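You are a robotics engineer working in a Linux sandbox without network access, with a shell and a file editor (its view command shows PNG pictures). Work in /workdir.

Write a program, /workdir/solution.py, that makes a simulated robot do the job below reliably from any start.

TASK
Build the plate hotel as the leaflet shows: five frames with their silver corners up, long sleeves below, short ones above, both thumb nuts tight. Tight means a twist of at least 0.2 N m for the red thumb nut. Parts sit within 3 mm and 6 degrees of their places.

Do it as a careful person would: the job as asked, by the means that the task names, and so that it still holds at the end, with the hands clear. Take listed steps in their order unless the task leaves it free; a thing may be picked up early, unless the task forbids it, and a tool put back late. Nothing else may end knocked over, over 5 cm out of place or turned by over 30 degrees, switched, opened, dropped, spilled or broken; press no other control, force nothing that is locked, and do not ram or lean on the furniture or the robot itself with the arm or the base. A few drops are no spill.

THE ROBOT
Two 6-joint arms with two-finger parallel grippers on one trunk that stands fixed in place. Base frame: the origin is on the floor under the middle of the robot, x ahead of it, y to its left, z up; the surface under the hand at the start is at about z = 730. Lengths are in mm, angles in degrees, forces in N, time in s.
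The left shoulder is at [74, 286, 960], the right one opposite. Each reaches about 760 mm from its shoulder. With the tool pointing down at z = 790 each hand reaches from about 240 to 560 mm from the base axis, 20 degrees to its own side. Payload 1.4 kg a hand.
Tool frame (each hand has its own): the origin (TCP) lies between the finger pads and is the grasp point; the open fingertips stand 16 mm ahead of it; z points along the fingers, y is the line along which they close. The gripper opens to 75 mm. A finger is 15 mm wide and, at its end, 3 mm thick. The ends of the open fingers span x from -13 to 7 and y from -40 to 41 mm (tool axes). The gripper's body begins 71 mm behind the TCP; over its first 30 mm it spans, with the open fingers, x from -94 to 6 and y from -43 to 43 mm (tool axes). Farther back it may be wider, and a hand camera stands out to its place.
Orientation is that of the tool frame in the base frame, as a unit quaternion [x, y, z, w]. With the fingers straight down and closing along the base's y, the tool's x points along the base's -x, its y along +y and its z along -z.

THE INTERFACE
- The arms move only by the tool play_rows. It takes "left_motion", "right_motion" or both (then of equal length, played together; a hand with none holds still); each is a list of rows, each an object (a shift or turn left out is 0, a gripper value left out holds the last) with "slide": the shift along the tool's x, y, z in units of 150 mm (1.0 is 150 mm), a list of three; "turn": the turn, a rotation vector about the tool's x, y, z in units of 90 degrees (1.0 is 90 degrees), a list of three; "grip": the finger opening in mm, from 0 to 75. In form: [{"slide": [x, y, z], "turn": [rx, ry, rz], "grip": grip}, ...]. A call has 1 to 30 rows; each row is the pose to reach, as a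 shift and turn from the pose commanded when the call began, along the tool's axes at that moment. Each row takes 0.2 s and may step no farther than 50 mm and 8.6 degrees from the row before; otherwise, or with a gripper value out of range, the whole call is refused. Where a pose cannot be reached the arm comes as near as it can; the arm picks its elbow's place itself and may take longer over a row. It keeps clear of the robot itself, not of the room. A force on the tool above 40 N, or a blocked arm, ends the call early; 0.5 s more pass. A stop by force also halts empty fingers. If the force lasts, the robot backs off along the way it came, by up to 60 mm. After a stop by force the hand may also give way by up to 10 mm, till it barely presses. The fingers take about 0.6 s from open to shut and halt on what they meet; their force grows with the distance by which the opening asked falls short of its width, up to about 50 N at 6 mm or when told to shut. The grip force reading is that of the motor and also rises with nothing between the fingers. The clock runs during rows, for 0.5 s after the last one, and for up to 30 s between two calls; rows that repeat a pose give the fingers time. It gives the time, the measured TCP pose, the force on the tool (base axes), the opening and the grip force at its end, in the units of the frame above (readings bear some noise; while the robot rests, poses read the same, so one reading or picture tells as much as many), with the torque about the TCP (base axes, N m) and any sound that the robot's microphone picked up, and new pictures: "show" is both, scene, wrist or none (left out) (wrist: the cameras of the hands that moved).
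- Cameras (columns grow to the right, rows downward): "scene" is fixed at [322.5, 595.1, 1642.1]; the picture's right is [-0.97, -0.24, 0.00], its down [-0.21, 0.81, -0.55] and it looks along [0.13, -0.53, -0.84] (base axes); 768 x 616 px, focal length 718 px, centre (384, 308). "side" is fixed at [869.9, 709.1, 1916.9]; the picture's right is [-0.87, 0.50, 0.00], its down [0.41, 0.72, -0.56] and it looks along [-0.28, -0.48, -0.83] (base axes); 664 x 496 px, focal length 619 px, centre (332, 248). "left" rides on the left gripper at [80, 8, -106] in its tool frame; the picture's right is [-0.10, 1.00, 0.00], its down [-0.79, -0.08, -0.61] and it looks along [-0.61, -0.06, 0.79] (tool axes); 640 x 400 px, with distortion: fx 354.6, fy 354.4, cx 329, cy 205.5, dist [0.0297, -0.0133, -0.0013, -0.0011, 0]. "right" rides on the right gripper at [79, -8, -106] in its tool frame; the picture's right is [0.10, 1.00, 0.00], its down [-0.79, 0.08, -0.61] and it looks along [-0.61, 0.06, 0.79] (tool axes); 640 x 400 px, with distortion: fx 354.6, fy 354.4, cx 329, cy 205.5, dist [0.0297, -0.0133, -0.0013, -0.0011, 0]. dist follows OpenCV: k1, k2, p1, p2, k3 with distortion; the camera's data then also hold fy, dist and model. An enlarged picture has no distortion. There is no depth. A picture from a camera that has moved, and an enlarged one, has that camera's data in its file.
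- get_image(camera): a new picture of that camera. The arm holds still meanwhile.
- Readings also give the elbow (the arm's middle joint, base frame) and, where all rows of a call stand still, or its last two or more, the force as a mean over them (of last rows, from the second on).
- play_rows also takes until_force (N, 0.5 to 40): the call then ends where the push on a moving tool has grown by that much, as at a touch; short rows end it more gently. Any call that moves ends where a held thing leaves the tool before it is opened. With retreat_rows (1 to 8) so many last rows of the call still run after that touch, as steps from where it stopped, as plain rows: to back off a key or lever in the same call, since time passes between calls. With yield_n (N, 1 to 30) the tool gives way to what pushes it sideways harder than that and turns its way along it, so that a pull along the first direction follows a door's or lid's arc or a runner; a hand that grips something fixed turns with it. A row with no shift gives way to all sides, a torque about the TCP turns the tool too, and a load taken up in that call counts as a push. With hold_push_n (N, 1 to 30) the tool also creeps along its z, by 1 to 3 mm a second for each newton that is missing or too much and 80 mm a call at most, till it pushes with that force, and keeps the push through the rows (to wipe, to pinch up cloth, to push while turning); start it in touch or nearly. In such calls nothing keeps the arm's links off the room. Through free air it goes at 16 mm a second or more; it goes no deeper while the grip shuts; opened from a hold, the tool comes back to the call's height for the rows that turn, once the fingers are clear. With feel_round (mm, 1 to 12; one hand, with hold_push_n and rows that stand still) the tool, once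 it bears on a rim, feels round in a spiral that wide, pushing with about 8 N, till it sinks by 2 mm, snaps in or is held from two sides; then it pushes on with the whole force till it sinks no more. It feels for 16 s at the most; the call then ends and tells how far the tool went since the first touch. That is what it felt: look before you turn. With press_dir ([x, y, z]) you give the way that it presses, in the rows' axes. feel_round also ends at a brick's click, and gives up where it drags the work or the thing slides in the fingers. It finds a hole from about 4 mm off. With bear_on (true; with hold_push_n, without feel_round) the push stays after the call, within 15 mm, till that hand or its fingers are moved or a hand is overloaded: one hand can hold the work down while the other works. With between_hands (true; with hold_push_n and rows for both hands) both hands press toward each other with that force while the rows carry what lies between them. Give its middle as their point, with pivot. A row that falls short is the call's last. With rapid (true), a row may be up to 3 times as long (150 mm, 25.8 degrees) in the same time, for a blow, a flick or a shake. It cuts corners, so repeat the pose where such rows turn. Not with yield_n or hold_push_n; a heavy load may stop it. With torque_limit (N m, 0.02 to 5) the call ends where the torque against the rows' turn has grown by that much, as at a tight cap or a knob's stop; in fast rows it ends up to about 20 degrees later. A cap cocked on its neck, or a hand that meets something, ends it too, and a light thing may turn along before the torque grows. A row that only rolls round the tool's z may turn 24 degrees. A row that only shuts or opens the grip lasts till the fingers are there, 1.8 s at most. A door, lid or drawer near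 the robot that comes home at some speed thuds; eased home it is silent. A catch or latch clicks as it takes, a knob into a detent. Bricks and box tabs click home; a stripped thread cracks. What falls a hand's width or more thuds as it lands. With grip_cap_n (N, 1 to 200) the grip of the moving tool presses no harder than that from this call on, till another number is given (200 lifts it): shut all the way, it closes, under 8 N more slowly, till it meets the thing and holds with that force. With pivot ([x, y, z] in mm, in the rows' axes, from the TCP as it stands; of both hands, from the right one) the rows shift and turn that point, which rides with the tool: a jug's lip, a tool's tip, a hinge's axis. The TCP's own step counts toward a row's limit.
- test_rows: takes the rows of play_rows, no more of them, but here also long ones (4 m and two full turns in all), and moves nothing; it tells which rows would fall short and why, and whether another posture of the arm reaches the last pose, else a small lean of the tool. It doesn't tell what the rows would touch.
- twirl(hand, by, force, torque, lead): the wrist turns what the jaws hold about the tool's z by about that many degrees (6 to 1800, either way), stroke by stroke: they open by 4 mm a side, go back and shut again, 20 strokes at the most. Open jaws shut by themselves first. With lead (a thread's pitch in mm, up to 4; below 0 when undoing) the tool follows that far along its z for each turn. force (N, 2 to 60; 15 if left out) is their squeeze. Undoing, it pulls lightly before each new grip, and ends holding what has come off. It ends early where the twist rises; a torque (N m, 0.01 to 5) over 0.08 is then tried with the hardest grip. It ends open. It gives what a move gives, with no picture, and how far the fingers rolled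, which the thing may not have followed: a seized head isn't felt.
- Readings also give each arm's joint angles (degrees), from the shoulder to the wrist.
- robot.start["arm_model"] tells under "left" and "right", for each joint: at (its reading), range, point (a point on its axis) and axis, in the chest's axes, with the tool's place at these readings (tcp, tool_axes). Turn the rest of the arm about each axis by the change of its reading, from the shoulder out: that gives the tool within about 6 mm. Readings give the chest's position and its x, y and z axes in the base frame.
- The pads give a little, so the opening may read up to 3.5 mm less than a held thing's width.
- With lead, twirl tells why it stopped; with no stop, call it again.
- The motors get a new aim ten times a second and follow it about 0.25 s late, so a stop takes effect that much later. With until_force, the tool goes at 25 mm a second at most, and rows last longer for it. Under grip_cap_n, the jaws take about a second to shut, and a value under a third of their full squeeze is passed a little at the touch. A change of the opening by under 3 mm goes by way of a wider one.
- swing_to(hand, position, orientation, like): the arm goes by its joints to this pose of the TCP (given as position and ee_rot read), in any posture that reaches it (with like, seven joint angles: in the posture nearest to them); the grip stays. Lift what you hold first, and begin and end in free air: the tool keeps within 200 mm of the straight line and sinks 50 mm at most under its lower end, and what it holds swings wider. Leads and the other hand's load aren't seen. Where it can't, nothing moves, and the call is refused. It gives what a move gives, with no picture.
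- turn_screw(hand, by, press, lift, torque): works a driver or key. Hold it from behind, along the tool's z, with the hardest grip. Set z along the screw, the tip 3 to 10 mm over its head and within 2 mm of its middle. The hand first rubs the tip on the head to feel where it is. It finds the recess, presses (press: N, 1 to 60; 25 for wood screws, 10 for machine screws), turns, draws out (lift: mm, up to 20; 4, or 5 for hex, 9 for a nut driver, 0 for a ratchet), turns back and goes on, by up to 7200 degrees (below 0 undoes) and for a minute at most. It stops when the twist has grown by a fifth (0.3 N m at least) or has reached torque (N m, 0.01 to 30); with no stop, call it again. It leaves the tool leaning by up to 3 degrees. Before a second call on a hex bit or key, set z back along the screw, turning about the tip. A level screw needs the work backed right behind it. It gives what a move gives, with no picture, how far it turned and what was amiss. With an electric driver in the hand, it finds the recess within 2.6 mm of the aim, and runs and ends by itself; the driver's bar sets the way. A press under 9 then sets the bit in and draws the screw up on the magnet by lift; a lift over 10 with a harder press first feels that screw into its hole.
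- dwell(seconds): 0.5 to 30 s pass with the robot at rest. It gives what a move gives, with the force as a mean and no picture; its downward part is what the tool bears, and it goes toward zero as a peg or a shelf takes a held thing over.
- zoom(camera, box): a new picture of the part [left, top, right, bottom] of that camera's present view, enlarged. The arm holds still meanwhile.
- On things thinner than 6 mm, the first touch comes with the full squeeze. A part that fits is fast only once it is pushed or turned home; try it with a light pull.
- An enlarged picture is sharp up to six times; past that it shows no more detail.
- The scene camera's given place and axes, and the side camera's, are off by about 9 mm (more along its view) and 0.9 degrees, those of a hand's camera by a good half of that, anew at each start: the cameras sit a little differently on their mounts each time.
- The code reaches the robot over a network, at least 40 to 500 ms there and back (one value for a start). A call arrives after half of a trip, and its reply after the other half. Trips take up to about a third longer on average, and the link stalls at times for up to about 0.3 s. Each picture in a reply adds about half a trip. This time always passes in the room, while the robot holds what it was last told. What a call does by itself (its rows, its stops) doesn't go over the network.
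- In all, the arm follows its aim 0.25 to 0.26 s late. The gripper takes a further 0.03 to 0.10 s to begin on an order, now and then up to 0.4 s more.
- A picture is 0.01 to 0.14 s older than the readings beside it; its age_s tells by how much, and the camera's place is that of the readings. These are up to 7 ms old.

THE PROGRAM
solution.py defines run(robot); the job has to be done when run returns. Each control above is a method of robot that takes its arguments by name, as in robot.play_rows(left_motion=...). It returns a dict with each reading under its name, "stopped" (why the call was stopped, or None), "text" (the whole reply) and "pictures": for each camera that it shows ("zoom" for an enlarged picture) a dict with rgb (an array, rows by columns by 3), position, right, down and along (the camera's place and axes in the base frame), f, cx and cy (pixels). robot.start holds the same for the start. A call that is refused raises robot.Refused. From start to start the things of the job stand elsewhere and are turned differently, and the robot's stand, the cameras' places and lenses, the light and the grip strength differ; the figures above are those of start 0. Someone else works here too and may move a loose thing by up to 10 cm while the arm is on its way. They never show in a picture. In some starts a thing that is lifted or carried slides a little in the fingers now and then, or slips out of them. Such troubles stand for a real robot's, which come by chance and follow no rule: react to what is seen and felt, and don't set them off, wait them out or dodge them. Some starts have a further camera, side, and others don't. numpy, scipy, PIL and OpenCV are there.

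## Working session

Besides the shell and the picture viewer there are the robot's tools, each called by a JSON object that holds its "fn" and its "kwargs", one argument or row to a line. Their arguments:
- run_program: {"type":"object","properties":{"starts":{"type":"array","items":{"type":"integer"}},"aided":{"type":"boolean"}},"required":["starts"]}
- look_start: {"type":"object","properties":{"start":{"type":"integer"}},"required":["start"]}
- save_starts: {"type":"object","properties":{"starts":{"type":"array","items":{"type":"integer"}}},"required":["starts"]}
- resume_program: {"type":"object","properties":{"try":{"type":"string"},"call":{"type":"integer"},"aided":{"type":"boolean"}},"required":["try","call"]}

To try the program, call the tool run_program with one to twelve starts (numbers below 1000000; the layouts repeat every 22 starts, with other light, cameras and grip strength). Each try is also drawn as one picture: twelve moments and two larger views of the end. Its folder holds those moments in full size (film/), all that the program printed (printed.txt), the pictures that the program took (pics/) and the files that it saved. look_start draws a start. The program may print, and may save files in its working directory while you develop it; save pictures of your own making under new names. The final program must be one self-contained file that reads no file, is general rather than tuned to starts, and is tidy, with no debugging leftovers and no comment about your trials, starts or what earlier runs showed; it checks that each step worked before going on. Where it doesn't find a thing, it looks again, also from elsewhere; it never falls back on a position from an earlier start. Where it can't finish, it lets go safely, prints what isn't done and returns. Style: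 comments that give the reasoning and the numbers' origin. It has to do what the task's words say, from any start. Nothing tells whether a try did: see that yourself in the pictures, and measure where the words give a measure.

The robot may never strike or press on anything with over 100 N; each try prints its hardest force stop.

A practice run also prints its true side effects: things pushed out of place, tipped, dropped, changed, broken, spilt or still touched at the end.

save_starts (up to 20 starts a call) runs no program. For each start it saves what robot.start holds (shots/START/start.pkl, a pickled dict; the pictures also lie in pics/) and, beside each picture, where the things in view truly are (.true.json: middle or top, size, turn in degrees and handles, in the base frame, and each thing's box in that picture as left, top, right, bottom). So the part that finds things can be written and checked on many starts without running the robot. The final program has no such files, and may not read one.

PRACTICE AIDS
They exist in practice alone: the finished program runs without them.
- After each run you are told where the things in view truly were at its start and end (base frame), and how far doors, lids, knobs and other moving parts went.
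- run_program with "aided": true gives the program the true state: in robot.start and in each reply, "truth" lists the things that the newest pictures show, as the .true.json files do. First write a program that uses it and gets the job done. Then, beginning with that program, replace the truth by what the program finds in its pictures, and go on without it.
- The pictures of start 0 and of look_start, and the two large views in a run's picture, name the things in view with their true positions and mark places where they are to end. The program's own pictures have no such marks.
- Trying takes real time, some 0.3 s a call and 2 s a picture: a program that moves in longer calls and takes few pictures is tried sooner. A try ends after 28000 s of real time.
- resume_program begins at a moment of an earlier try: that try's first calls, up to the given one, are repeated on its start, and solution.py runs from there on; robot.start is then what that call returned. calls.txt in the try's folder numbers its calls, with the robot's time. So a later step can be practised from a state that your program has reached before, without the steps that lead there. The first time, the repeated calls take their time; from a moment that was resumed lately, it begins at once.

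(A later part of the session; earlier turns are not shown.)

```bash
cd /workdir && cat dev/m6.py
```

```text
# ---------------------------------------------------------------- planning

class Mishap(Exception):
    """A step did not go as planned."""


OTHER = {'left': 'right', 'right': 'left'}
# Gaps are told apart up to FAR.  PAD is the middle of the pads' tips in the tool frame, HOVER the
# height above a grasp from which the hand takes its last look and at which it clears standing sleeves.
FAR, PAD, HOVER = 30., np.array([-2.5, 0, 12.]), 55.
# A rod would roll out from between the very tips, so it is held farther in.
PALM = np.array([-7., 0, 4.])
# The room that the finished hotel takes up, and the room round it in which nothing is set down.
TOWER, YARD = (Slab('dark', [(-102 - m, 102 + m, -52 - m, 52 + m, 0, 218)], [], 8) for m in (0, 23))
# A stacked frame together with the space under it, which no hand is to enter.
STOREY = Slab('dark', [(-68, 68, -47, 47, -40, 12), (-99, 99, -15.5, 15.5, -40, 12)], SILVER_CORNERS, 8)


def beads(a, b, n, radius):
    return np.c_[np.linspace(a, b, n), np.full(n, radius)]


@lru_cache(None)
def hand_balls(side):
    """Balls (x, y, z, radius) in the tool frame that cover the shut hand, and the way in which each opens."""
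    finger = np.concatenate([beads((6 - r, y, z), (x + r, y, z), 4, r) for z, x, y, r in (
        (14.5, -10, 1.5, 2.5), (9, -14, 2, 3), (3, -20, 2.5, 3.5), (-4, -26, 3.5, 4.5), (-13, -34, 5, 6),
        (-24, -43, 8, 8), (-38, -55, 11, 11), (-56, -75, 14, 14))])
    y = 9 * SIGN[side]
    body = np.concatenate([beads((x, -30, -86), (x, 30, -86), 4, 19) for x in (-9, -32, -56, -79)] + [
        beads((0, -38, -63), (0, 38, -63), 6, 10), beads((-44, 0, -115), (-44, 0, -175), 3, 37),
        beads((5, y, -122), (70, y, -122), 7, 10), [(92, y, -122, 18)]])
    opens = np.outer(np.repeat([.5, -.5, 0], [len(finger), len(finger), len(body)]), [0, 1, 0, 0])
    return np.r_[finger, finger * [1, -1, 1, 1], body], opens


def balls(side, q, opening, held=np.zeros((0, 3))):
    """The balls of a hand, the points that it holds, and its arm, for an array of postures."""
    T, places, axes = chain(side, q)
    shut, opens = hand_balls(side)
    own = np.r_[shut + opens * opening, np.c_[held, np.full(len(held), 2)]]
    own = np.dstack([own[:, :3] @ T[:, :3, :3].transpose(0, 2, 1) + T[:, None, :3, 3], np.tile(own[:, 3], (len(q), 1))])
    shoulder, elbow, knuckle, wrist = places[:, 1:5].transpose(1, 0, 2)
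    links = ((shoulder + elbow) / 2, elbow, 3, 38), (elbow, knuckle, 7, 42), (knuckle, wrist - 70 * axes[:, 4], 3, 40)
    return np.hstack([own] + [np.dstack([np.linspace(a, b, n, axis=1), np.full((len(q), n), r)]) for a, b, n, r in links])


def spread(points, poses):
    """Points as balls, at each of an array of poses."""
    X = points @ poses[:, :3, :3].transpose(0, 2, 1) + poses[:, None, :3, 3]
    return np.dstack([X, np.zeros(X.shape[:2])])


class Cloud:
    """Balls as an obstacle."""

    def __init__(self, cloud):
        self.centres, self.radii = cloud[:, :3], cloud[:, 3]
        self.bounds = np.stack([(self.centres.T - self.radii).min(1), (self.centres.T + self.radii).max(1)], -1)

    def distance(self, X):
        return (norm(X[:, None] - self.centres) - self.radii).min(1)


def gap(cloud, shape, T=np.eye(4)):
    """For each row of balls, its least distance from a shape at T."""
    extent = apply(T, corners(*shape.bounds.ravel()))
    reach = cloud[..., 3:] + FAR
    row, column = np.nonzero(((cloud[..., :3] + reach > extent.min(0)) & (cloud[..., :3] - reach < extent.max(0))).all(-1))
    out, near = np.full(len(cloud), FAR), cloud[row, column]
    np.minimum.at(out, row, shape.distance(apply(inv(T), near[:, :3])) - near[:, 3])
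    return out


def holding(p, azimuth, tilt):
    """The tool pose that has its pads at p."""
    return tool(p, azimuth, tilt) @ pose(-PAD)


def bearing(side, p):
    """Distance and direction of a place from a shoulder."""
    d = np.asarray(p)[..., :2] - root(side)[:2]
    return norm(d), np.arctan2(d[..., 1], d[..., 0])


def sweep(start, goal, turn):
    """Poses on the way along the table from one place to another, with this turn on the way."""
    t = np.linspace(0, 1, 9)
    return pose(start[:3, 3] + np.outer(t, (goal - start)[:3, 3]), about(2, yaw_of(start) + t * turn))


class Haul:
    """How a hand holds one of the rods to drag the base.  A rod is round, so the hand need not turn with it."""

    def __init__(self, side, end, height, tilt, aside):
        self.side, self.pad, self.tilt, self.aside = side, np.array([end * SPAN, 0, height, 1]), tilt * DEG, aside * DEG

    def poses(self, way, back=0.):
        """Tool poses for poses of the base; with `back`, so many mm before the rod."""
        pads = (way @ self.pad)[..., :3]
        azimuth = bearing(self.side, pads)[1] + self.aside
        return tool(pads - back * about(2, azimuth)[..., 0] + back / 3 * UP, azimuth, self.tilt) @ pose(-PALM)


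class Grasp:
    """The tool's pose in a part's frame when it holds it (`held`), and when it comes to take it."""

    def __init__(self, pad, azimuth, tilt, width, threads, cost=0., askew=0):
        self.held, self.coming = (holding(pad, a * DEG, tilt * DEG) for a in (azimuth, azimuth + askew))
        self.width, self.opening = width, width + 18 + abs(askew) / 3
        self.tilt, self.threads, self.cost = tilt * DEG, threads, cost


def pitch_of(T):
    """How a part at T rests, as its turn about its own y: 0 upright, 90 or 270 lying, 180 on its head."""
    return round(np.arctan2(-T[2, 0], T[2, 2]) / (90 * DEG)) % 4 * 90


@lru_cache(None)
def grasps(kind, side, pitch):
    """A tilted hand reaches farther and can follow a part farther down its rod, but its camera hangs lower."""
    if kind == 'frame':
        # Across an ear and the short bar behind it, a frame can't droop and the rod passes between the
        # fingers.  The other grasps only serve to fetch it; one that comes askew turns the frame as it shuts.
        spots = [((75.5, 0, 11), 47, a) for a in (-90, 90)] + [
            ((x, y, z), width, a) for x, y, z, width in ((-38, 39, 10, 16), (0, 39, 10, 16), (38, 39, 10, 16), (86, 0, 8, 31))
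            for a in (0, 180)]
        return [Grasp(pad, azimuth, tilt, width, azimuth == -90 * SIGN[side] and not askew,
                      abs(tilt - 38) / 3 + abs(askew) + (width != 47) * abs(pad[0]) / 4, askew)
                for pad, width, azimuth in spots for tilt in (22, 28, 34, 40, 45, 50) for askew in (0, -16, 16)
                if (tilt > 40 or not askew) and pitch == 0]
    width, height = 2 * SHAPES[kind].radius, {'long': 28, 'short': 15, 'nut': 13}[kind]
    if pitch == 0:
        # At the very end of its reach the hand takes a sleeve by its top, with the very tips.
        return [Grasp((0, 0, height), 0, tilt, width, True, abs(tilt - 37) / 2) for tilt in (15, 22, 28, 33, 38, 44, 50, 56)] + [
            Grasp((-2, 0, SHAPES[kind].height - 4), 0, tilt, width, False, tilt / 2) for tilt in (54, 58, 61)]
    if kind != 'nut':
        return [Grasp((0, 0, height), 0, tilt, width, tilt <= 100, abs(tilt - 75) / 3) for tilt in range(60, 141, 10)]
    # At the table a hand can tilt from -38 to 55 degrees, which is just enough to give a nut a quarter turn.
    return [Grasp((0, 0, 5.5 if pitch == 180 else 11.5), 0, pitch + tilt, width, False) for tilt in (-38, -35, 0, 30, 52, 55)]


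class Hold:
    """One way to take a part that stands at `stance`: its cost, the arm's balls, the parts in the way."""

    def __init__(self, part, side, grasp, stance, cost, cloud):
        self.part, self.side, self.grasp, self.stance, self.cost, self.cloud = part, side, grasp, stance, cost, cloud
        self.pose, self.blockers, self.shut_in = stance @ grasp.coming, [], False

    def resembles(self, other):
        apart = self.pose - other.pose
        return self.side == other.side and norm(apart[:3, 3]) < 25 and abs(apart[:3, :3]).max() < .2

    def can_rest(self, pitch):
        """Whether the hand's tilt allows it to set the part down at this pitch."""
        return pitch == pitch_of(self.stance) or -39 * DEG < wrap(self.grasp.tilt - pitch * DEG) < 56 * DEG


class Planner(World):
    """Chooses grasps, places, viewpoints and ways by reach and by clearance."""

    def __init__(self, arms):
        super().__init__(arms)
        self.failed_holds, self.failed_views = [], []

    def base(self):
        return self.loose('base')[0]

    def held(self, side):
        return next((p for p in self.parts if p.holder == side), None)

    def solid(self, part):
        """A part as an obstacle: a shape and its pose."""
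        return STOREY if part.kind == 'frame' and part in self.stack() else part.shape, self.where(part)

    def end(self, side):
        """Each arm serves the rod on its own side; this is the way to that rod along the base's x."""
        return np.sign(self.where(self.base())[1, 0]) * SIGN[side]

    def threaded(self, side):
        return [p for p in self.stack() if p.rest[0, 3] * self.end(side) > -9]

    def top(self, side):
        """How high the base and what is stacked on it reach at a side's rod."""
        return SHAPES['base'].height + sum(p.shape.height for p in self.threaded(side))

    def due(self):
        """The sides whose rods are ready for the next part."""
        return [side for side in SIGN if self.top(side) <= self.top(OTHER[side])]

    def seat(self, kind, side, foot, azimuth=0.):
        """A part's pose on a side's rod, its foot so high above the table, held from this azimuth."""
        T = self.where(self.base()) @ pose([0, 0, foot], about(2, (self.end(side) < 0) * np.pi))
        return T if kind == 'frame' else pose(apply(T, [SPAN, 0, 0]), about(2, np.asarray(azimuth, float)))

    def postures(self, side, T):
        """Joint angles for tool poses, and a cost that grows toward the ends of reach and is endless beyond."""
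        q, room = ik(side, T)
        read = q - self.x[self.slots[side, 'zero']]
        spare = np.minimum(read - LOW, HIGH - read).min(-1) / DEG
        cost = 60 / np.maximum(room, 1) + 40 / np.maximum(spare, 1) + 8 * q[..., 4] ** 2
        return q, np.where((room > 2.5) & (spare > 4) & (abs(q[..., 4]) < 75 * DEG), cost, np.inf)

    def cloud(self, side, q):
        """Balls of an arm with what it now holds."""
        part = self.held(side)
        held = [] if part is None else [apply(inv(self.where(side)) @ self.where(part), part.shape.skin)]
        return balls(side, q, self.arms[side].opening, *held)

    def room_gap(self, cloud, leaflet=True):
        """Distance from the table, from the trunk, and from the walls and the leaflet as they stand about the peg plate.

        The leaflet leans back from somewhere beyond 295 mm.  A part that lies farther off shows that it isn't there."""
        gaps = [cloud[..., 2] - TABLE, box_distance(cloud[..., :3], TRUNK) - 12]
        if self.room() is not None:
            x, y, z = apply(inv(self.room()), cloud[..., :3]).transpose(2, 0, 1)
            gaps += [515 - abs(y), np.maximum(295 + z / 5 - x, -90 - y)][:1 + leaflet]
        return np.minimum((np.min(gaps, 0) - cloud[..., 3]).min(1), FAR)

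    def clearance(self, cloud, but=(), arm=None):
        """Distance from the room, from all parts that no hand holds, and from an arm as it stands."""
        gaps = [gap(cloud, *self.solid(p)) for p in self.parts if p.holder not in SIGN and p not in but]
        if arm:
            gaps.append(gap(cloud, Cloud(self.cloud(arm, self.joints(arm)[None])[0] + [0, 0, 0, 12])))
        return np.min([self.room_gap(cloud)] + gaps, 0)

    def route(self, side, goal):
        """The shortest clear way to a posture, by a raised and drawn-in posture near each end."""
        ends, stops = np.array([self.joints(side), goal]), []
        clear = lambda q: self.clearance(self.cloud(side, q), arm=OTHER[side])
        moves = np.array(np.meshgrid([0, -50, -110, -190], [0, -70, 70], [0, 40, 90, 160, 250])).reshape(3, -1).T
        for q in ends:
            vias = pose(moves @ about(2, q[0]).T) @ fk(side, q)
            vias, cost = self.postures(side, np.r_[vias[1:], tool(vias[:, :3, 3], q[0], 25 * DEG)])
            vias = vias[np.isfinite(cost)]
            stops.append(np.r_[[q], vias[clear(vias) > 12]])
        least, tips = clear(ends), fk(side, ends)[:, :3, 3]

        @lru_cache(None)
        def shortfall(a, b):
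            """The way should keep 22 mm clear, except near its ends, where it must only not come closer."""
            q = paced(side, np.array([a, b]), 14.)
            wanted = (least - 2 + .25 * norm(fk(side, q)[:, None, :3, 3] - tips)).min(1).clip(None, 22)
            return ((wanted - clear(q)) / wanted.clip(4)).max()

        paths = np.stack(np.broadcast_arrays(ends[0], stops[0][:, None], stops[1], goal), 2).reshape(-1, 4, 6)
        paths = paths[norm(np.diff(paths, axis=1) * [2, 2, 1.5, 1, 1, .7]).sum(1).argsort()[:2500]]
        for leeway in (0, .4, .8):
            for path in paths:
                if all(shortfall(tuple(path[i]), tuple(path[i + 1])) <= leeway for i in (0, 2, 1)):
                    return path
        raise Mishap('there is no clear way for the %s arm' % side)

    def stances(self, part, side):
        """The poses that a part may be taken to stand at, as it looks alike in all of them."""
        T, middle = self.where(part), self.middle(part)
        if part.kind == 'frame':
            return T @ pose(R=about(2, np.array([0, np.pi])))
        if abs(T[2, 2]) < .7:
            turn = about(2, np.arctan2(T[1, 2], T[0, 2])) @ about(1, np.pi / 2)
            turns = np.array([turn, turn @ about(2 if part.kind == 'nut' else 0, np.pi)])
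        else:
            turns = about(2, bearing(side, middle)[1] + np.arange(-105, 106, 15) * DEG) @ about(1, np.pi * (T[2, 2] < 0))
        return pose(middle - part.shape.height / 2 * turns[..., 2], turns)

    def holds(self, part):
        """All ways in which a hand can reach a loose part without meeting anything fixed."""
        out = []
        for side in SIGN:
            every = self.stances(part, side)
            for pitch in set(map(pitch_of, every)):
                stances = every[[pitch_of(T) == pitch for T in every]]
                for grasp in grasps(part.kind, side, pitch):
                    q, cost = self.postures(side, np.array([stances, pose(HOVER * UP) @ stances]) @ grasp.coming)
                    for i in np.flatnonzero(np.isfinite(cost.sum(0))):
                        out.append(Hold(part, side, grasp, stances[i], grasp.cost + cost[:, i].max(),
                                        balls(side, q[:, i], grasp.opening).reshape(-1, 4)))
        if not out:
            return []
        cloud = np.array([hold.cloud for hold in out])
        fixed = np.minimum(self.room_gap(cloud, leaflet=False), gap(cloud, part.shape, self.where(part)) + 3)
        for other in self.parts:
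            if other is not part and other.holder not in SIGN:
                gaps = gap(cloud, *self.solid(other))
                if other.kind == 'plate':
                    fixed = np.minimum(fixed, gaps)
                for i in np.flatnonzero(gaps < 12):
                    out[i].cost += 12 - max(gaps[i], 0)
                    if other.kind == 'base' or other.holder is not None:
                        out[i].shut_in |= gaps[i] < 8
                    elif gaps[i] < 3 and other.kind != 'plate':
                        out[i].blockers.append(other)
        for hold, least in zip(out, fixed):
            hold.cost += 2 * max(5 - least, 0) + 100 * len(hold.blockers) + 40 * sum(map(hold.resembles, self.failed_holds))
        return sorted((hold for hold, least in zip(out, fixed) if least > .5), key=lambda hold: hold.cost)

    def threading(self, kind, side, held, width):
        """The cost of putting a part that is held so on a side's rod, and the azimuth to do it from."""
        azimuths = bearing(side, self.seat('nut', side, 0)[:3, 3])[1] + np.array([0, -12, 12]) * DEG
        seats = np.array([self.seat(kind, side, ROD_TOP + h, a) for a in azimuths for h in (24, -10)])
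        q, cost = self.postures(side, seats @ held)
        cost = cost.reshape(-1, 2).max(1) + np.where(self.clearance(balls(side, q[1::2], width + 16)) > 0, 0, np.inf)
        return cost.min(), azimuths[cost.argmin()]

    def stroke(self, side, held):
        """The azimuths between which a hand can turn a nut on its rod, the anticlockwise one first."""
        azimuths = bearing(side, self.seat('nut', side, 0)[:3, 3])[1] + np.arange(-75, 76, 5) * DEG
        q, cost = self.postures(side, self.seat('nut', side, ROD_TOP - 5, azimuths) @ held)
        nuts = [p for p in self.stack() if p.kind == 'nut']
        bad = (cost > 25) | (self.clearance(balls(side, q, 44), but=nuts) < 4)
        first, last = (np.argmax(np.r_[half[1:], True]) for half in (bad[15:], bad[15::-1]))
        return azimuths[15 + first], azimuths[15 - last]

    def depth(self, side, held, kind, azimuth, opening):
        """The least height of its foot to which a hand can follow a part down its rod."""
        feet = np.linspace(ROD_TOP - 10, self.top(side) + .5, 30)
        q, cost = self.postures(side, np.array([self.seat(kind, side, foot, azimuth) for foot in feet]) @ held)
        bad = np.isinf(cost) | (self.clearance(balls(side, q, opening)) < 3)
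        return feet[np.argmax(np.r_[bad[1:], True])]

    def best_hold(self, part, side):
        """The cheapest way for a side to take a part and thread it, with its cost."""
        known, best = {}, (np.inf, None)
        for hold in self.holds(part):
            if hold.side == side and hold.grasp.threads and not hold.shut_in and hold.cost < best[0]:
                if hold.grasp not in known:
                    known[hold.grasp] = self.threading(part.kind, side, hold.grasp.held, hold.grasp.width)[0]
                best = min(best, (hold.cost + known[hold.grasp], hold), key=lambda option: option[0])
        return best

    def fetching(self, part):
        """The ways to take a part only to put it elsewhere."""
        return [hold for hold in self.holds(part) if not hold.shut_in]

    def handy(self, part, sides):
        """Whether one of the sides can take a part and thread it, or any hand can stand a lying nut up."""
        if part.kind == 'nut' and self.where(part)[2, 2] < .7:
            return any(hold.can_rest(0) and hold.cost < 60 for hold in self.fetching(part))
        return min(self.best_hold(part, side)[0] for side in sides) < 90

    def spot(self, hold, pitch, sides, keep):
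        """A free place at which this hold can set its part down at a pitch, and at which it is handy for the sides.

        `keep` lists further shapes, with their poses, that it has to stay clear of."""
        part, side, lying = hold.part, hold.side, pitch % 180
        rise = part.shape.radius if lying else part.shape.height / 2
        grid = np.stack(np.meshgrid(np.arange(220, 640, 20.), np.arange(-480, 481, 20.), TABLE + rise), -1).reshape(-1, 3)
        poses = pose(grid[self.on_table(grid, 25), None], about(2, np.arange(24) * 15 * DEG) @ about(1, pitch * DEG))
        poses = poses.reshape(-1, 4, 4) @ pose(-part.shape.height / 2 * UP)
        q, cost = self.postures(side, poses @ hold.grasp.held)
        cost += self.postures(side, pose(HOVER * UP) @ poses @ hold.grasp.held)[1] / 4
        # A part is easiest to take some 420 mm from the shoulder, a frame across the arm, a lying sleeve along it.
        for served in sides:
            distance, direction = bearing(served, poses[:, :3, 3])
            axis = poses[:, :2, 2 if lying else 1]
            askew = abs(wrap(np.arctan2(axis[:, 1], axis[:, 0]) - direction, np.pi)) / DEG
            cost += (abs(distance - 420) / 5 + askew / 3 * bool(lying or part.kind == 'frame')) / len(sides)
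        cost += norm(poses[:, :3, 3] - hold.stance[:3, 3]) / 40
        poses, q, cost = (a[np.isfinite(cost)] for a in (poses, q, cost))
        skin = spread(part.shape.skin, poses)
        others = keep + [(p.shape, self.where(p)) for p in self.parts if p.holder is None and p is not part]
        free = np.min([gap(skin, *other) for other in others], 0)
        cost += (FAR - free) + np.where((free > 14) & self.on_table(skin[..., :3], 15).all(1), 0, np.inf)
        order = np.argsort(cost)[:min(np.isfinite(cost).sum(), 600)]
        order = order[self.clearance(balls(side, q[order], hold.grasp.opening), but=[part]) > .5]
        # Places that differ little from one that has been tried are passed over.
        was, tried = part.rest, []
        axis = 0 if part.kind == 'frame' else 2
        try:
            for T in poses[order]:
                if len(tried) < 30 and not any(norm((T - old)[:3, 3]) < 25 and norm((T - old)[:3, axis]) < .3 for old in tried):
                    part.rest = T @ inv(twist(self.x[self.slots[part]]))
                    if self.handy(part, sides):
                        return T
                    tried.append(T)
        finally:
            part.rest = was
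        return None

    def station(self):
        """The way along which to drag the base, with the hands' hauls, and the parts to fetch away before that.

        Where the base may stay there are no hauls."""
        start, room = self.where(self.base()), self.room()
        goals = [flat(room[0, 3] + x, y, yaw * DEG)
                 for x in (115, 145, 180) for y in range(-120, 121, 30) for yaw in (72, 90, 108)]
        turns = [(T, wrap(yaw_of(T) + half - yaw_of(start))) for T in goals for half in (0, np.pi)]
        ways = np.array([sweep(start, start, 0)] + [sweep(start, T, turn) for T, turn in turns if abs(turn) < 115 * DEG])
        cost, chores = np.zeros(len(ways)), [[] for _ in ways]
        for i, T in enumerate(ways[:, -1]):
            rods = sorted(apply(T, [(end * SPAN, 0, 0) for end in BOTH]), key=lambda p: -p[1])
            # Beyond 560 mm from its shoulder a hand has no room to turn a nut; it takes frames square to the base.
            far = max(bearing(side, rod)[0] for side, rod in zip(SIGN, rods))
            askew = abs(wrap(yaw_of(T) - np.pi / 2, np.pi)) / DEG
            cost[i] = max(far - 500, 0) + 2 * askew + 300 * (far > 565 or askew > 20)
        cost[1:] += 110 + 40 * len(self.stack()) + norm(ways[1:, -1] - start)[:, :3].sum(1) / 20
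        for part in self.loose('plate', 'frame', 'long', 'short', 'nut'):
            gaps = TOWER.distance(spread(apply(self.where(part), part.shape.skin), inv(ways.reshape(-1, 4, 4)))[..., :3])
            gaps = gaps.min(1).reshape(len(ways), -1)
            swept = gaps.min(1) < np.minimum(10, gaps[:, 0] - 2)
            if part.kind == 'plate':
                cost[swept] = np.inf
                continue
            holds = self.holds(part)
            now = min([hold.cost for hold in holds if not hold.shut_in], default=np.inf)
            cloud = np.array([hold.cloud for hold in holds[::len(holds) // 40 + 1]])
            for i in np.flatnonzero(np.isfinite(cost)):
                if swept[i] or holds and gap(cloud, TOWER, ways[i, -1]).max() < 10:
                    cost[i] += min(20 + now / 2, 900)
                    chores[i].append((now, part))
        for i in cost.argsort()[:np.isfinite(cost).sum()]:
            first = [part for now, part in sorted(chores[i], key=lambda chore: chore[0]) if now < np.inf]
            hauls = self.hauls(ways[i], first) if i else None
            if hauls or i == 0:
                say('station', i, ways[i, -1, :2, 3], yaw_of(ways[i, -1]) / DEG, cost[i], 'best', cost.min(), 'stay', cost[0], [(p.kind, self.where(p)[:2, 3].round(), round(c, 0)) for c, p in chores[i]])  # DEV
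                return ways[i], hauls, first

    def hauls(self, way, but):
        """How both hands can drag the base along a way, once the parts `but` are gone; None if they can't.

        The lower they hold the rods the less the base tips, but the nearer the cameras come to the table."""
        options, own = {side: [] for side in SIGN}, [self.base()] + self.stack()
        heights = [h for h in (90, 110, 135, 165, 195) if h > max(map(self.top, SIGN)) + 25]
        for side in SIGN:
            for height, tilt, aside in product(heights, (42, 50, 58, 64), (-20, 0, 20)):
                haul = Haul(side, np.sign(way[-1, 1, 0]) * SIGN[side], height, tilt, aside)
                q, cost = self.postures(side, np.r_[haul.poses(way[:1], 45), haul.poses(way), haul.poses(way[-1:], 45)])
                if np.isfinite(cost).all():
                    cloud = balls(side, q, 40)
                    if min(gap(c[None], SHAPES['base'], T)[0] for c, T in zip(cloud[1:], way)) > 5:
                        spare = self.clearance(cloud, but + own).min()
                        options[side].append((cost.max() + height / 4 + 3 * max(15 - spare, 0), haul, cloud, spare))
        pairs = product(*([option for option in options[side] if option[3] > 6] for side in SIGN))
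        for a, b in sorted(pairs, key=lambda pair: pair[0][0] + pair[1][0])[:150]:
            if all(gap(x[None], Cloud(y))[0] > 20 for x, y in zip(a[2], b[2])):
                return a[1], b[1]
        return None

    def viewpoint(self, side, points, busy):
        """A posture from which a side's camera sees the points well, across the line of the other, busy hand."""
        aim, worker = points.mean(0), self.cloud(OTHER[side], busy[None])[0]
        azimuth, rise, distance, pitch, aside = (a.ravel() for a in np.meshgrid(
            np.arange(24) * 15 * DEG, np.array([18, 30, 44]) * DEG, [240, 300, 370], np.array([16, 28]) * DEG,
            np.array([-18, 0, 18]) * DEG))
        # The camera looks 38 degrees off the fingers, which fill the far half of its picture.
        eyes = aim - distance[:, None] * tool(aim, azimuth, np.pi / 2 - rise)[:, :3, 2]
        T = tool(eyes, azimuth + aside, np.pi / 2 - rise - pitch) @ pose(-self.mounts[side][:3, 3])
        q, cost = self.postures(side, T)
        line = fk(OTHER[side], busy)[:3, :3] @ [0, 1, 0]
        cost += distance / 12 + rise / DEG / 4 + 15 * abs(aside) - 40 * (about(2, azimuth)[:, :, 0] @ line) ** 2
        q, cost, T, eyes = (a[np.isfinite(cost)] for a in (q, cost, T, eyes))
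        cloud = balls(side, q, 75)
        cost += np.where(np.minimum(self.clearance(cloud), gap(cloud, Cloud(worker + [0, 0, 0, 20]))) > 25, 0, np.inf)
        shown = self.views_of(side, T, points) & ~self.behind(eyes, points, worker[worker[:, 3] > 2])
        cost += 80 * (1 - shown.mean(1)) + 30 * sum(norm(eyes - eye) < 90 for eye in self.failed_views)
        if not np.isfinite(cost).any():
            raise Mishap('the %s hand finds no place to look from' % side)
        return q[cost.argmin()]

    def distrust(self, side):
        """Have later viewpoints keep away from where a hand's camera is now."""
        self.failed_views.append(apply(self.where(side), self.mounts[side][:3, 3]))

    def views_of(self, side, T, points):
        """Which points a hand's camera has in its picture from each tool pose; it sees 42 by 29 degrees to each side."""
        X = spread(points, inv(T @ self.mounts[side]))
        return (abs(X[..., :2]) < X[..., 2:3] * [.8, .5]).all(-1)

    @staticmethod
    def behind(eyes, points, cloud):
        """Which points the balls hide from each eye."""
        rays = (points - eyes[:, None])[:, :, None]
        to = (cloud[:, :3] - eyes[:, None])[:, None]
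        t = np.clip((rays * to).sum(-1) / (rays * rays).sum(-1), 0, 1)
        return (norm(to - t[..., None] * rays) < cloud[:, 3]).any(-1)
```

```bash
cd /workdir && cat dev/m4.py
```

```text
# ---------------------------------------------------------------- moving and looking

def paced(side, path, stride):
    """Rows along a path of joint angles: one for each stride in mm, shorter ones at both ends."""
    fine = np.concatenate([np.linspace(a, b, 12, endpoint=False) for a, b in zip(path, path[1:])] + [path[-1:]])
    change = np.diff(fk(side, fine), axis=0)
    # A turn of the hand or of a joint counts as the way of a point 250 mm off its axis.
    turn = np.maximum(norm(norm(change[:, :3, :3])) / np.sqrt(2), abs(np.diff(fine, axis=0)).max(1))
    way = np.r_[0, np.cumsum(np.maximum(norm(change[:, :3, 3]), 250 * turn))]
    shares = np.r_[.6, np.ones(int(way[-1] / stride)), .45, .15]
    return np.stack([np.interp(way[-1] * np.cumsum(shares) / shares.sum(), way, q) for q in fine.T], -1)


class Rig:
    """The robot with what is believed of it: moves to true poses and takes pictures."""

    def __init__(self, robot):
        self.robot, self.reply = robot, robot.start
        if restore(self): return  # DEV
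        self.arms = {side: Arm(side, robot.start) for side in SIGN}
        self.world = Planner(self.arms)
        self.views = {name: View(name, picture) for name, picture in robot.start['pictures'].items()}
        for side, arm in self.arms.items():
            self.world.mounts[side] = inv(arm.read_pose) @ self.views[side].given

    def note(self, reply):
        self.reply = reply
        for arm in self.arms.values():
            arm.read(reply)

    def take_charge(self, side):
        """Swing to where the hand is: that is the one move after which its command is known for certain."""
        arm = self.arms[side]
        q = np.clip(arm.q + arm.lead(arm.q), LOW, HIGH)
        T = fk(side, q)
        try:
            self.note(self.robot.swing_to(hand=side, position=T[:3, 3].tolist(), like=self.reply[side + '_joint angles'],
                                          orientation=Rotation.from_matrix(T[:3, :3]).as_quat().tolist()))
        except self.robot.Refused:
            say('swing refused', side)  # DEV
            return
        arm.command, arm.way, arm.astray = q, np.zeros(6), bool(self.reply['stopped'])

    def send(self, tracks, grip=None, **options):
        """Play tracks of joint commands, of equal length; grip is an opening for all hands that take part."""
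        tracks = {side: np.clip(track, LOW, HIGH) for side, track in tracks.items()}
        tracks = subdivided(tracks, {side: self.arms[side].command for side in tracks})
        grip = {} if grip is None else {'grip': float(grip)}
        for i in range(0, max(map(len, tracks.values())), 30):
            rows = {s + '_motion': rows_for(s, self.arms[s].command, t[i:i + 30], grip) for s, t in tracks.items()}
            self.note(self.robot.play_rows(**rows, **options))
            for side, track in tracks.items():
                self.arms[side].command = track[i:i + 30][-1]
                self.arms[side].astray |= 'short by' in self.reply['text']
            log(self)  # DEV
            if self.reply['stopped']:
                # A stop sets the commands of both arms to about where they are.
                for arm in self.arms.values():
                    arm.command, arm.astray = arm.q, True
                raise Mishap(self.reply['stopped'])
        for arm in self.arms.values():
            arm.pass_to(arm.q)

    def follow(self, paths, grip=None, free=True, **options):
        """Lead arms along paths of true joint angles.  In free air they have to arrive."""
        tracks = {}
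        for side, path in paths.items():
            tracks[side] = self.arms[side].commands([q - self.world.slack(side, q) for q in np.r_[path, path[-1:]]])
        self.send(tracks, grip, **options)
        for side in paths if free else ():
            arm = self.arms[side]
            if abs(arm.strain()).max() > 4 * DEG:
                arm.astray = True
                say('held up', arm.strain() / DEG)  # DEV
                raise Mishap('the %s arm is held up' % side)

    def go(self, side, T, stride=30., **options):
        """Move a hand along the straight line to a pose."""
        q, room = ik(side, blend(self.world.where(side), T, 6))
        if room.min() < 0:
            raise Mishap('the %s hand cannot reach so far' % side)
        self.follow({side: paced(side, np.r_[[self.world.joints(side)], q], stride)}, **options)

    def together(self, poses, stride, **options):
        """Move both hands in step through equally many poses."""
        paths = {side: np.r_[[self.world.joints(side)], ik(side, T)[0]] for side, T in poses.items()}
        rows = max(len(paced(side, path, stride)) for side, path in paths.items())
        t = np.interp(np.arange(1, rows + 1), [0, rows - 1, rows], [0, 1 - .3 / rows, 1])
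        self.follow({side: np.stack([np.interp(t, np.linspace(0, 1, len(q)), q) for q in path.T], -1)
                     for side, path in paths.items()}, **options)

    def travel(self, side, q, **options):
        """Move an arm to a posture, round all that is in the way."""
        if abs(q - self.world.joints(side)).max() > 2 * DEG or options:
            if self.arms[side].astray:
                self.take_charge(side)
            self.follow({side: paced(side, self.world.route(side, q), 36.)}, **options)

    def grip(self, sides, opening, **options):
        self.send({side: [self.arms[side].command] for side in sides}, opening, **options)

    def grips(self, side, width):
        """The pads give by up to 3.5 mm."""
        return -4.5 < self.arms[side].opening - width < 2

    def shut(self, sides, width, force=200):
        """Close on things of this width, and tell whether they are held.  Fingers that start late get more time."""
        for _ in range(3):
            self.grip(sides, 0, grip_cap_n=force)
            if all(self.arms[side].opening < width + 1 for side in sides):
                break
        return all(self.grips(side, width) for side in sides)

    def nudge(self, side, step):
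        """Turn some joints a little.  The others get a command in the middle of their friction, and so stay."""
        arm, way, rows = self.arms[side], np.sign(step), 1 + int(abs(step).max() / (.35 * DEG))
        first = arm.q + arm.lead(arm.q) + way * (arm.friction(arm.q) + LASH * (1 - way * arm.play))
        arm.way, arm.moved = np.where(way != 0, way, arm.way), way != 0
        self.send({side: [first + step * (k + 1) / rows for k in range(rows)]})

    def trim(self, side, goal, points, tolerance, tries, weights=(1, 1, .4)):
        """Bring points of the tool to where they lie at the goal pose; gives what is left, in mm.

        Each joint that moves errs by about 0.15 degrees, so the fewest and lightest joints do it."""
        arm, owed = self.arms[side], np.zeros(6)
        for attempt in range(tries + 1):
            T = self.world.where(side)
            here = apply(T, points)
            miss = (apply(goal, points) - here) * weights
            turn = T[:3, :3] @ untwist(inv(T) @ goal)[3:]
            say('   trim', (miss / weights).ravel(), turn / DEG)  # DEV
            if norm(miss).max() < tolerance or attempt == tries:
                return norm(miss).max()
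            places, axes = chain(side, arm.q)[1:]
            A = np.concatenate([(np.cross(axes, p - places) * weights).T for p in here] + [30 * axes.T])
            b, options = np.r_[miss.ravel(), 30 * turn], []
            for used in np.array(list(np.ndindex((2,) * 6)))[1:]:
                step = used * np.linalg.solve((A * used).T @ (A * used) + 15 ** 2 * np.eye(6), (A * used).T @ b)
                risk = norm(A.T) * used * np.where(np.sign(step) == arm.way, .14, .2) * DEG
                options.append((norm(A @ step - b) ** 2 + risk @ risk, step))
            # A joint that stuck gets the last step on top.
            step, before = min(options, key=lambda o: o[0])[1], arm.q
            step = step + owed * (owed * step > 0)
            self.nudge(side, step)
            owed = step * (abs(arm.q - before) < .3 * abs(step))

    def sink(self, side, depth):
        """Lower a hand by its shoulder alone: at the height of the rod tips that is straight down.

        What is missing then is added twice more, which presses with some 3 N each time."""
        arm, height = self.arms[side], lambda: apply(self.world.where(side), PAD)[2]
        places, axes = chain(side, arm.q)[1:]
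        down = np.eye(6)[1] / -np.cross(axes[1], self.world.where(side)[:3, 3] - places[1])[2]
        goal = height() - depth
        self.nudge(side, depth * down)
        for _ in range(2):
            say('   sink short', height() - goal, arm.lag() / DEG)  # DEV
            if height() > goal + 3:
                self.send({side: arm.command + np.outer([.3, .6, 1], min(height() - goal, 9) * down)})

    def view_of(self, camera, picture):
        view = View(camera, picture)
        if camera in SIGN:
            # A hand camera's data tell the arm's pose more finely, and more lately, than the readings.
            arm = self.arms[camera]
            arm.q = ik(camera, view.given @ inv(self.world.mounts[camera]))[0]
            arm.pass_to(arm.q)
        return view

    def look(self, camera):
        reply = self.robot.get_image(camera=camera)
        TRUTH[:] = reply.get('truth') or []  # DEV
        return self.view_of(camera, reply['pictures'][camera])

    def zoom(self, camera, points, margin):
        """Enlarge the part of a camera's view that shows these points of the room, with a margin in mm."""
        view = self.views[camera]
        X = apply(inv(self.world.where(view)), points)
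        uv, pad = view.px(X), margin * view.f[0] / max(X[:, 2].min(), 50)
        half = np.clip(((np.ptp(uv, axis=0) / 2 + pad) / view.size).max(), 1 / 12, .5) * view.size
        middle = np.clip((uv.min(0) + uv.max(0)) / 2, half, view.size - half)
        box = [int(v) for v in np.r_[middle - half, middle + half]]
        return self.view_of(camera, self.robot.zoom(camera=camera, box=box)['pictures']['zoom'])
```

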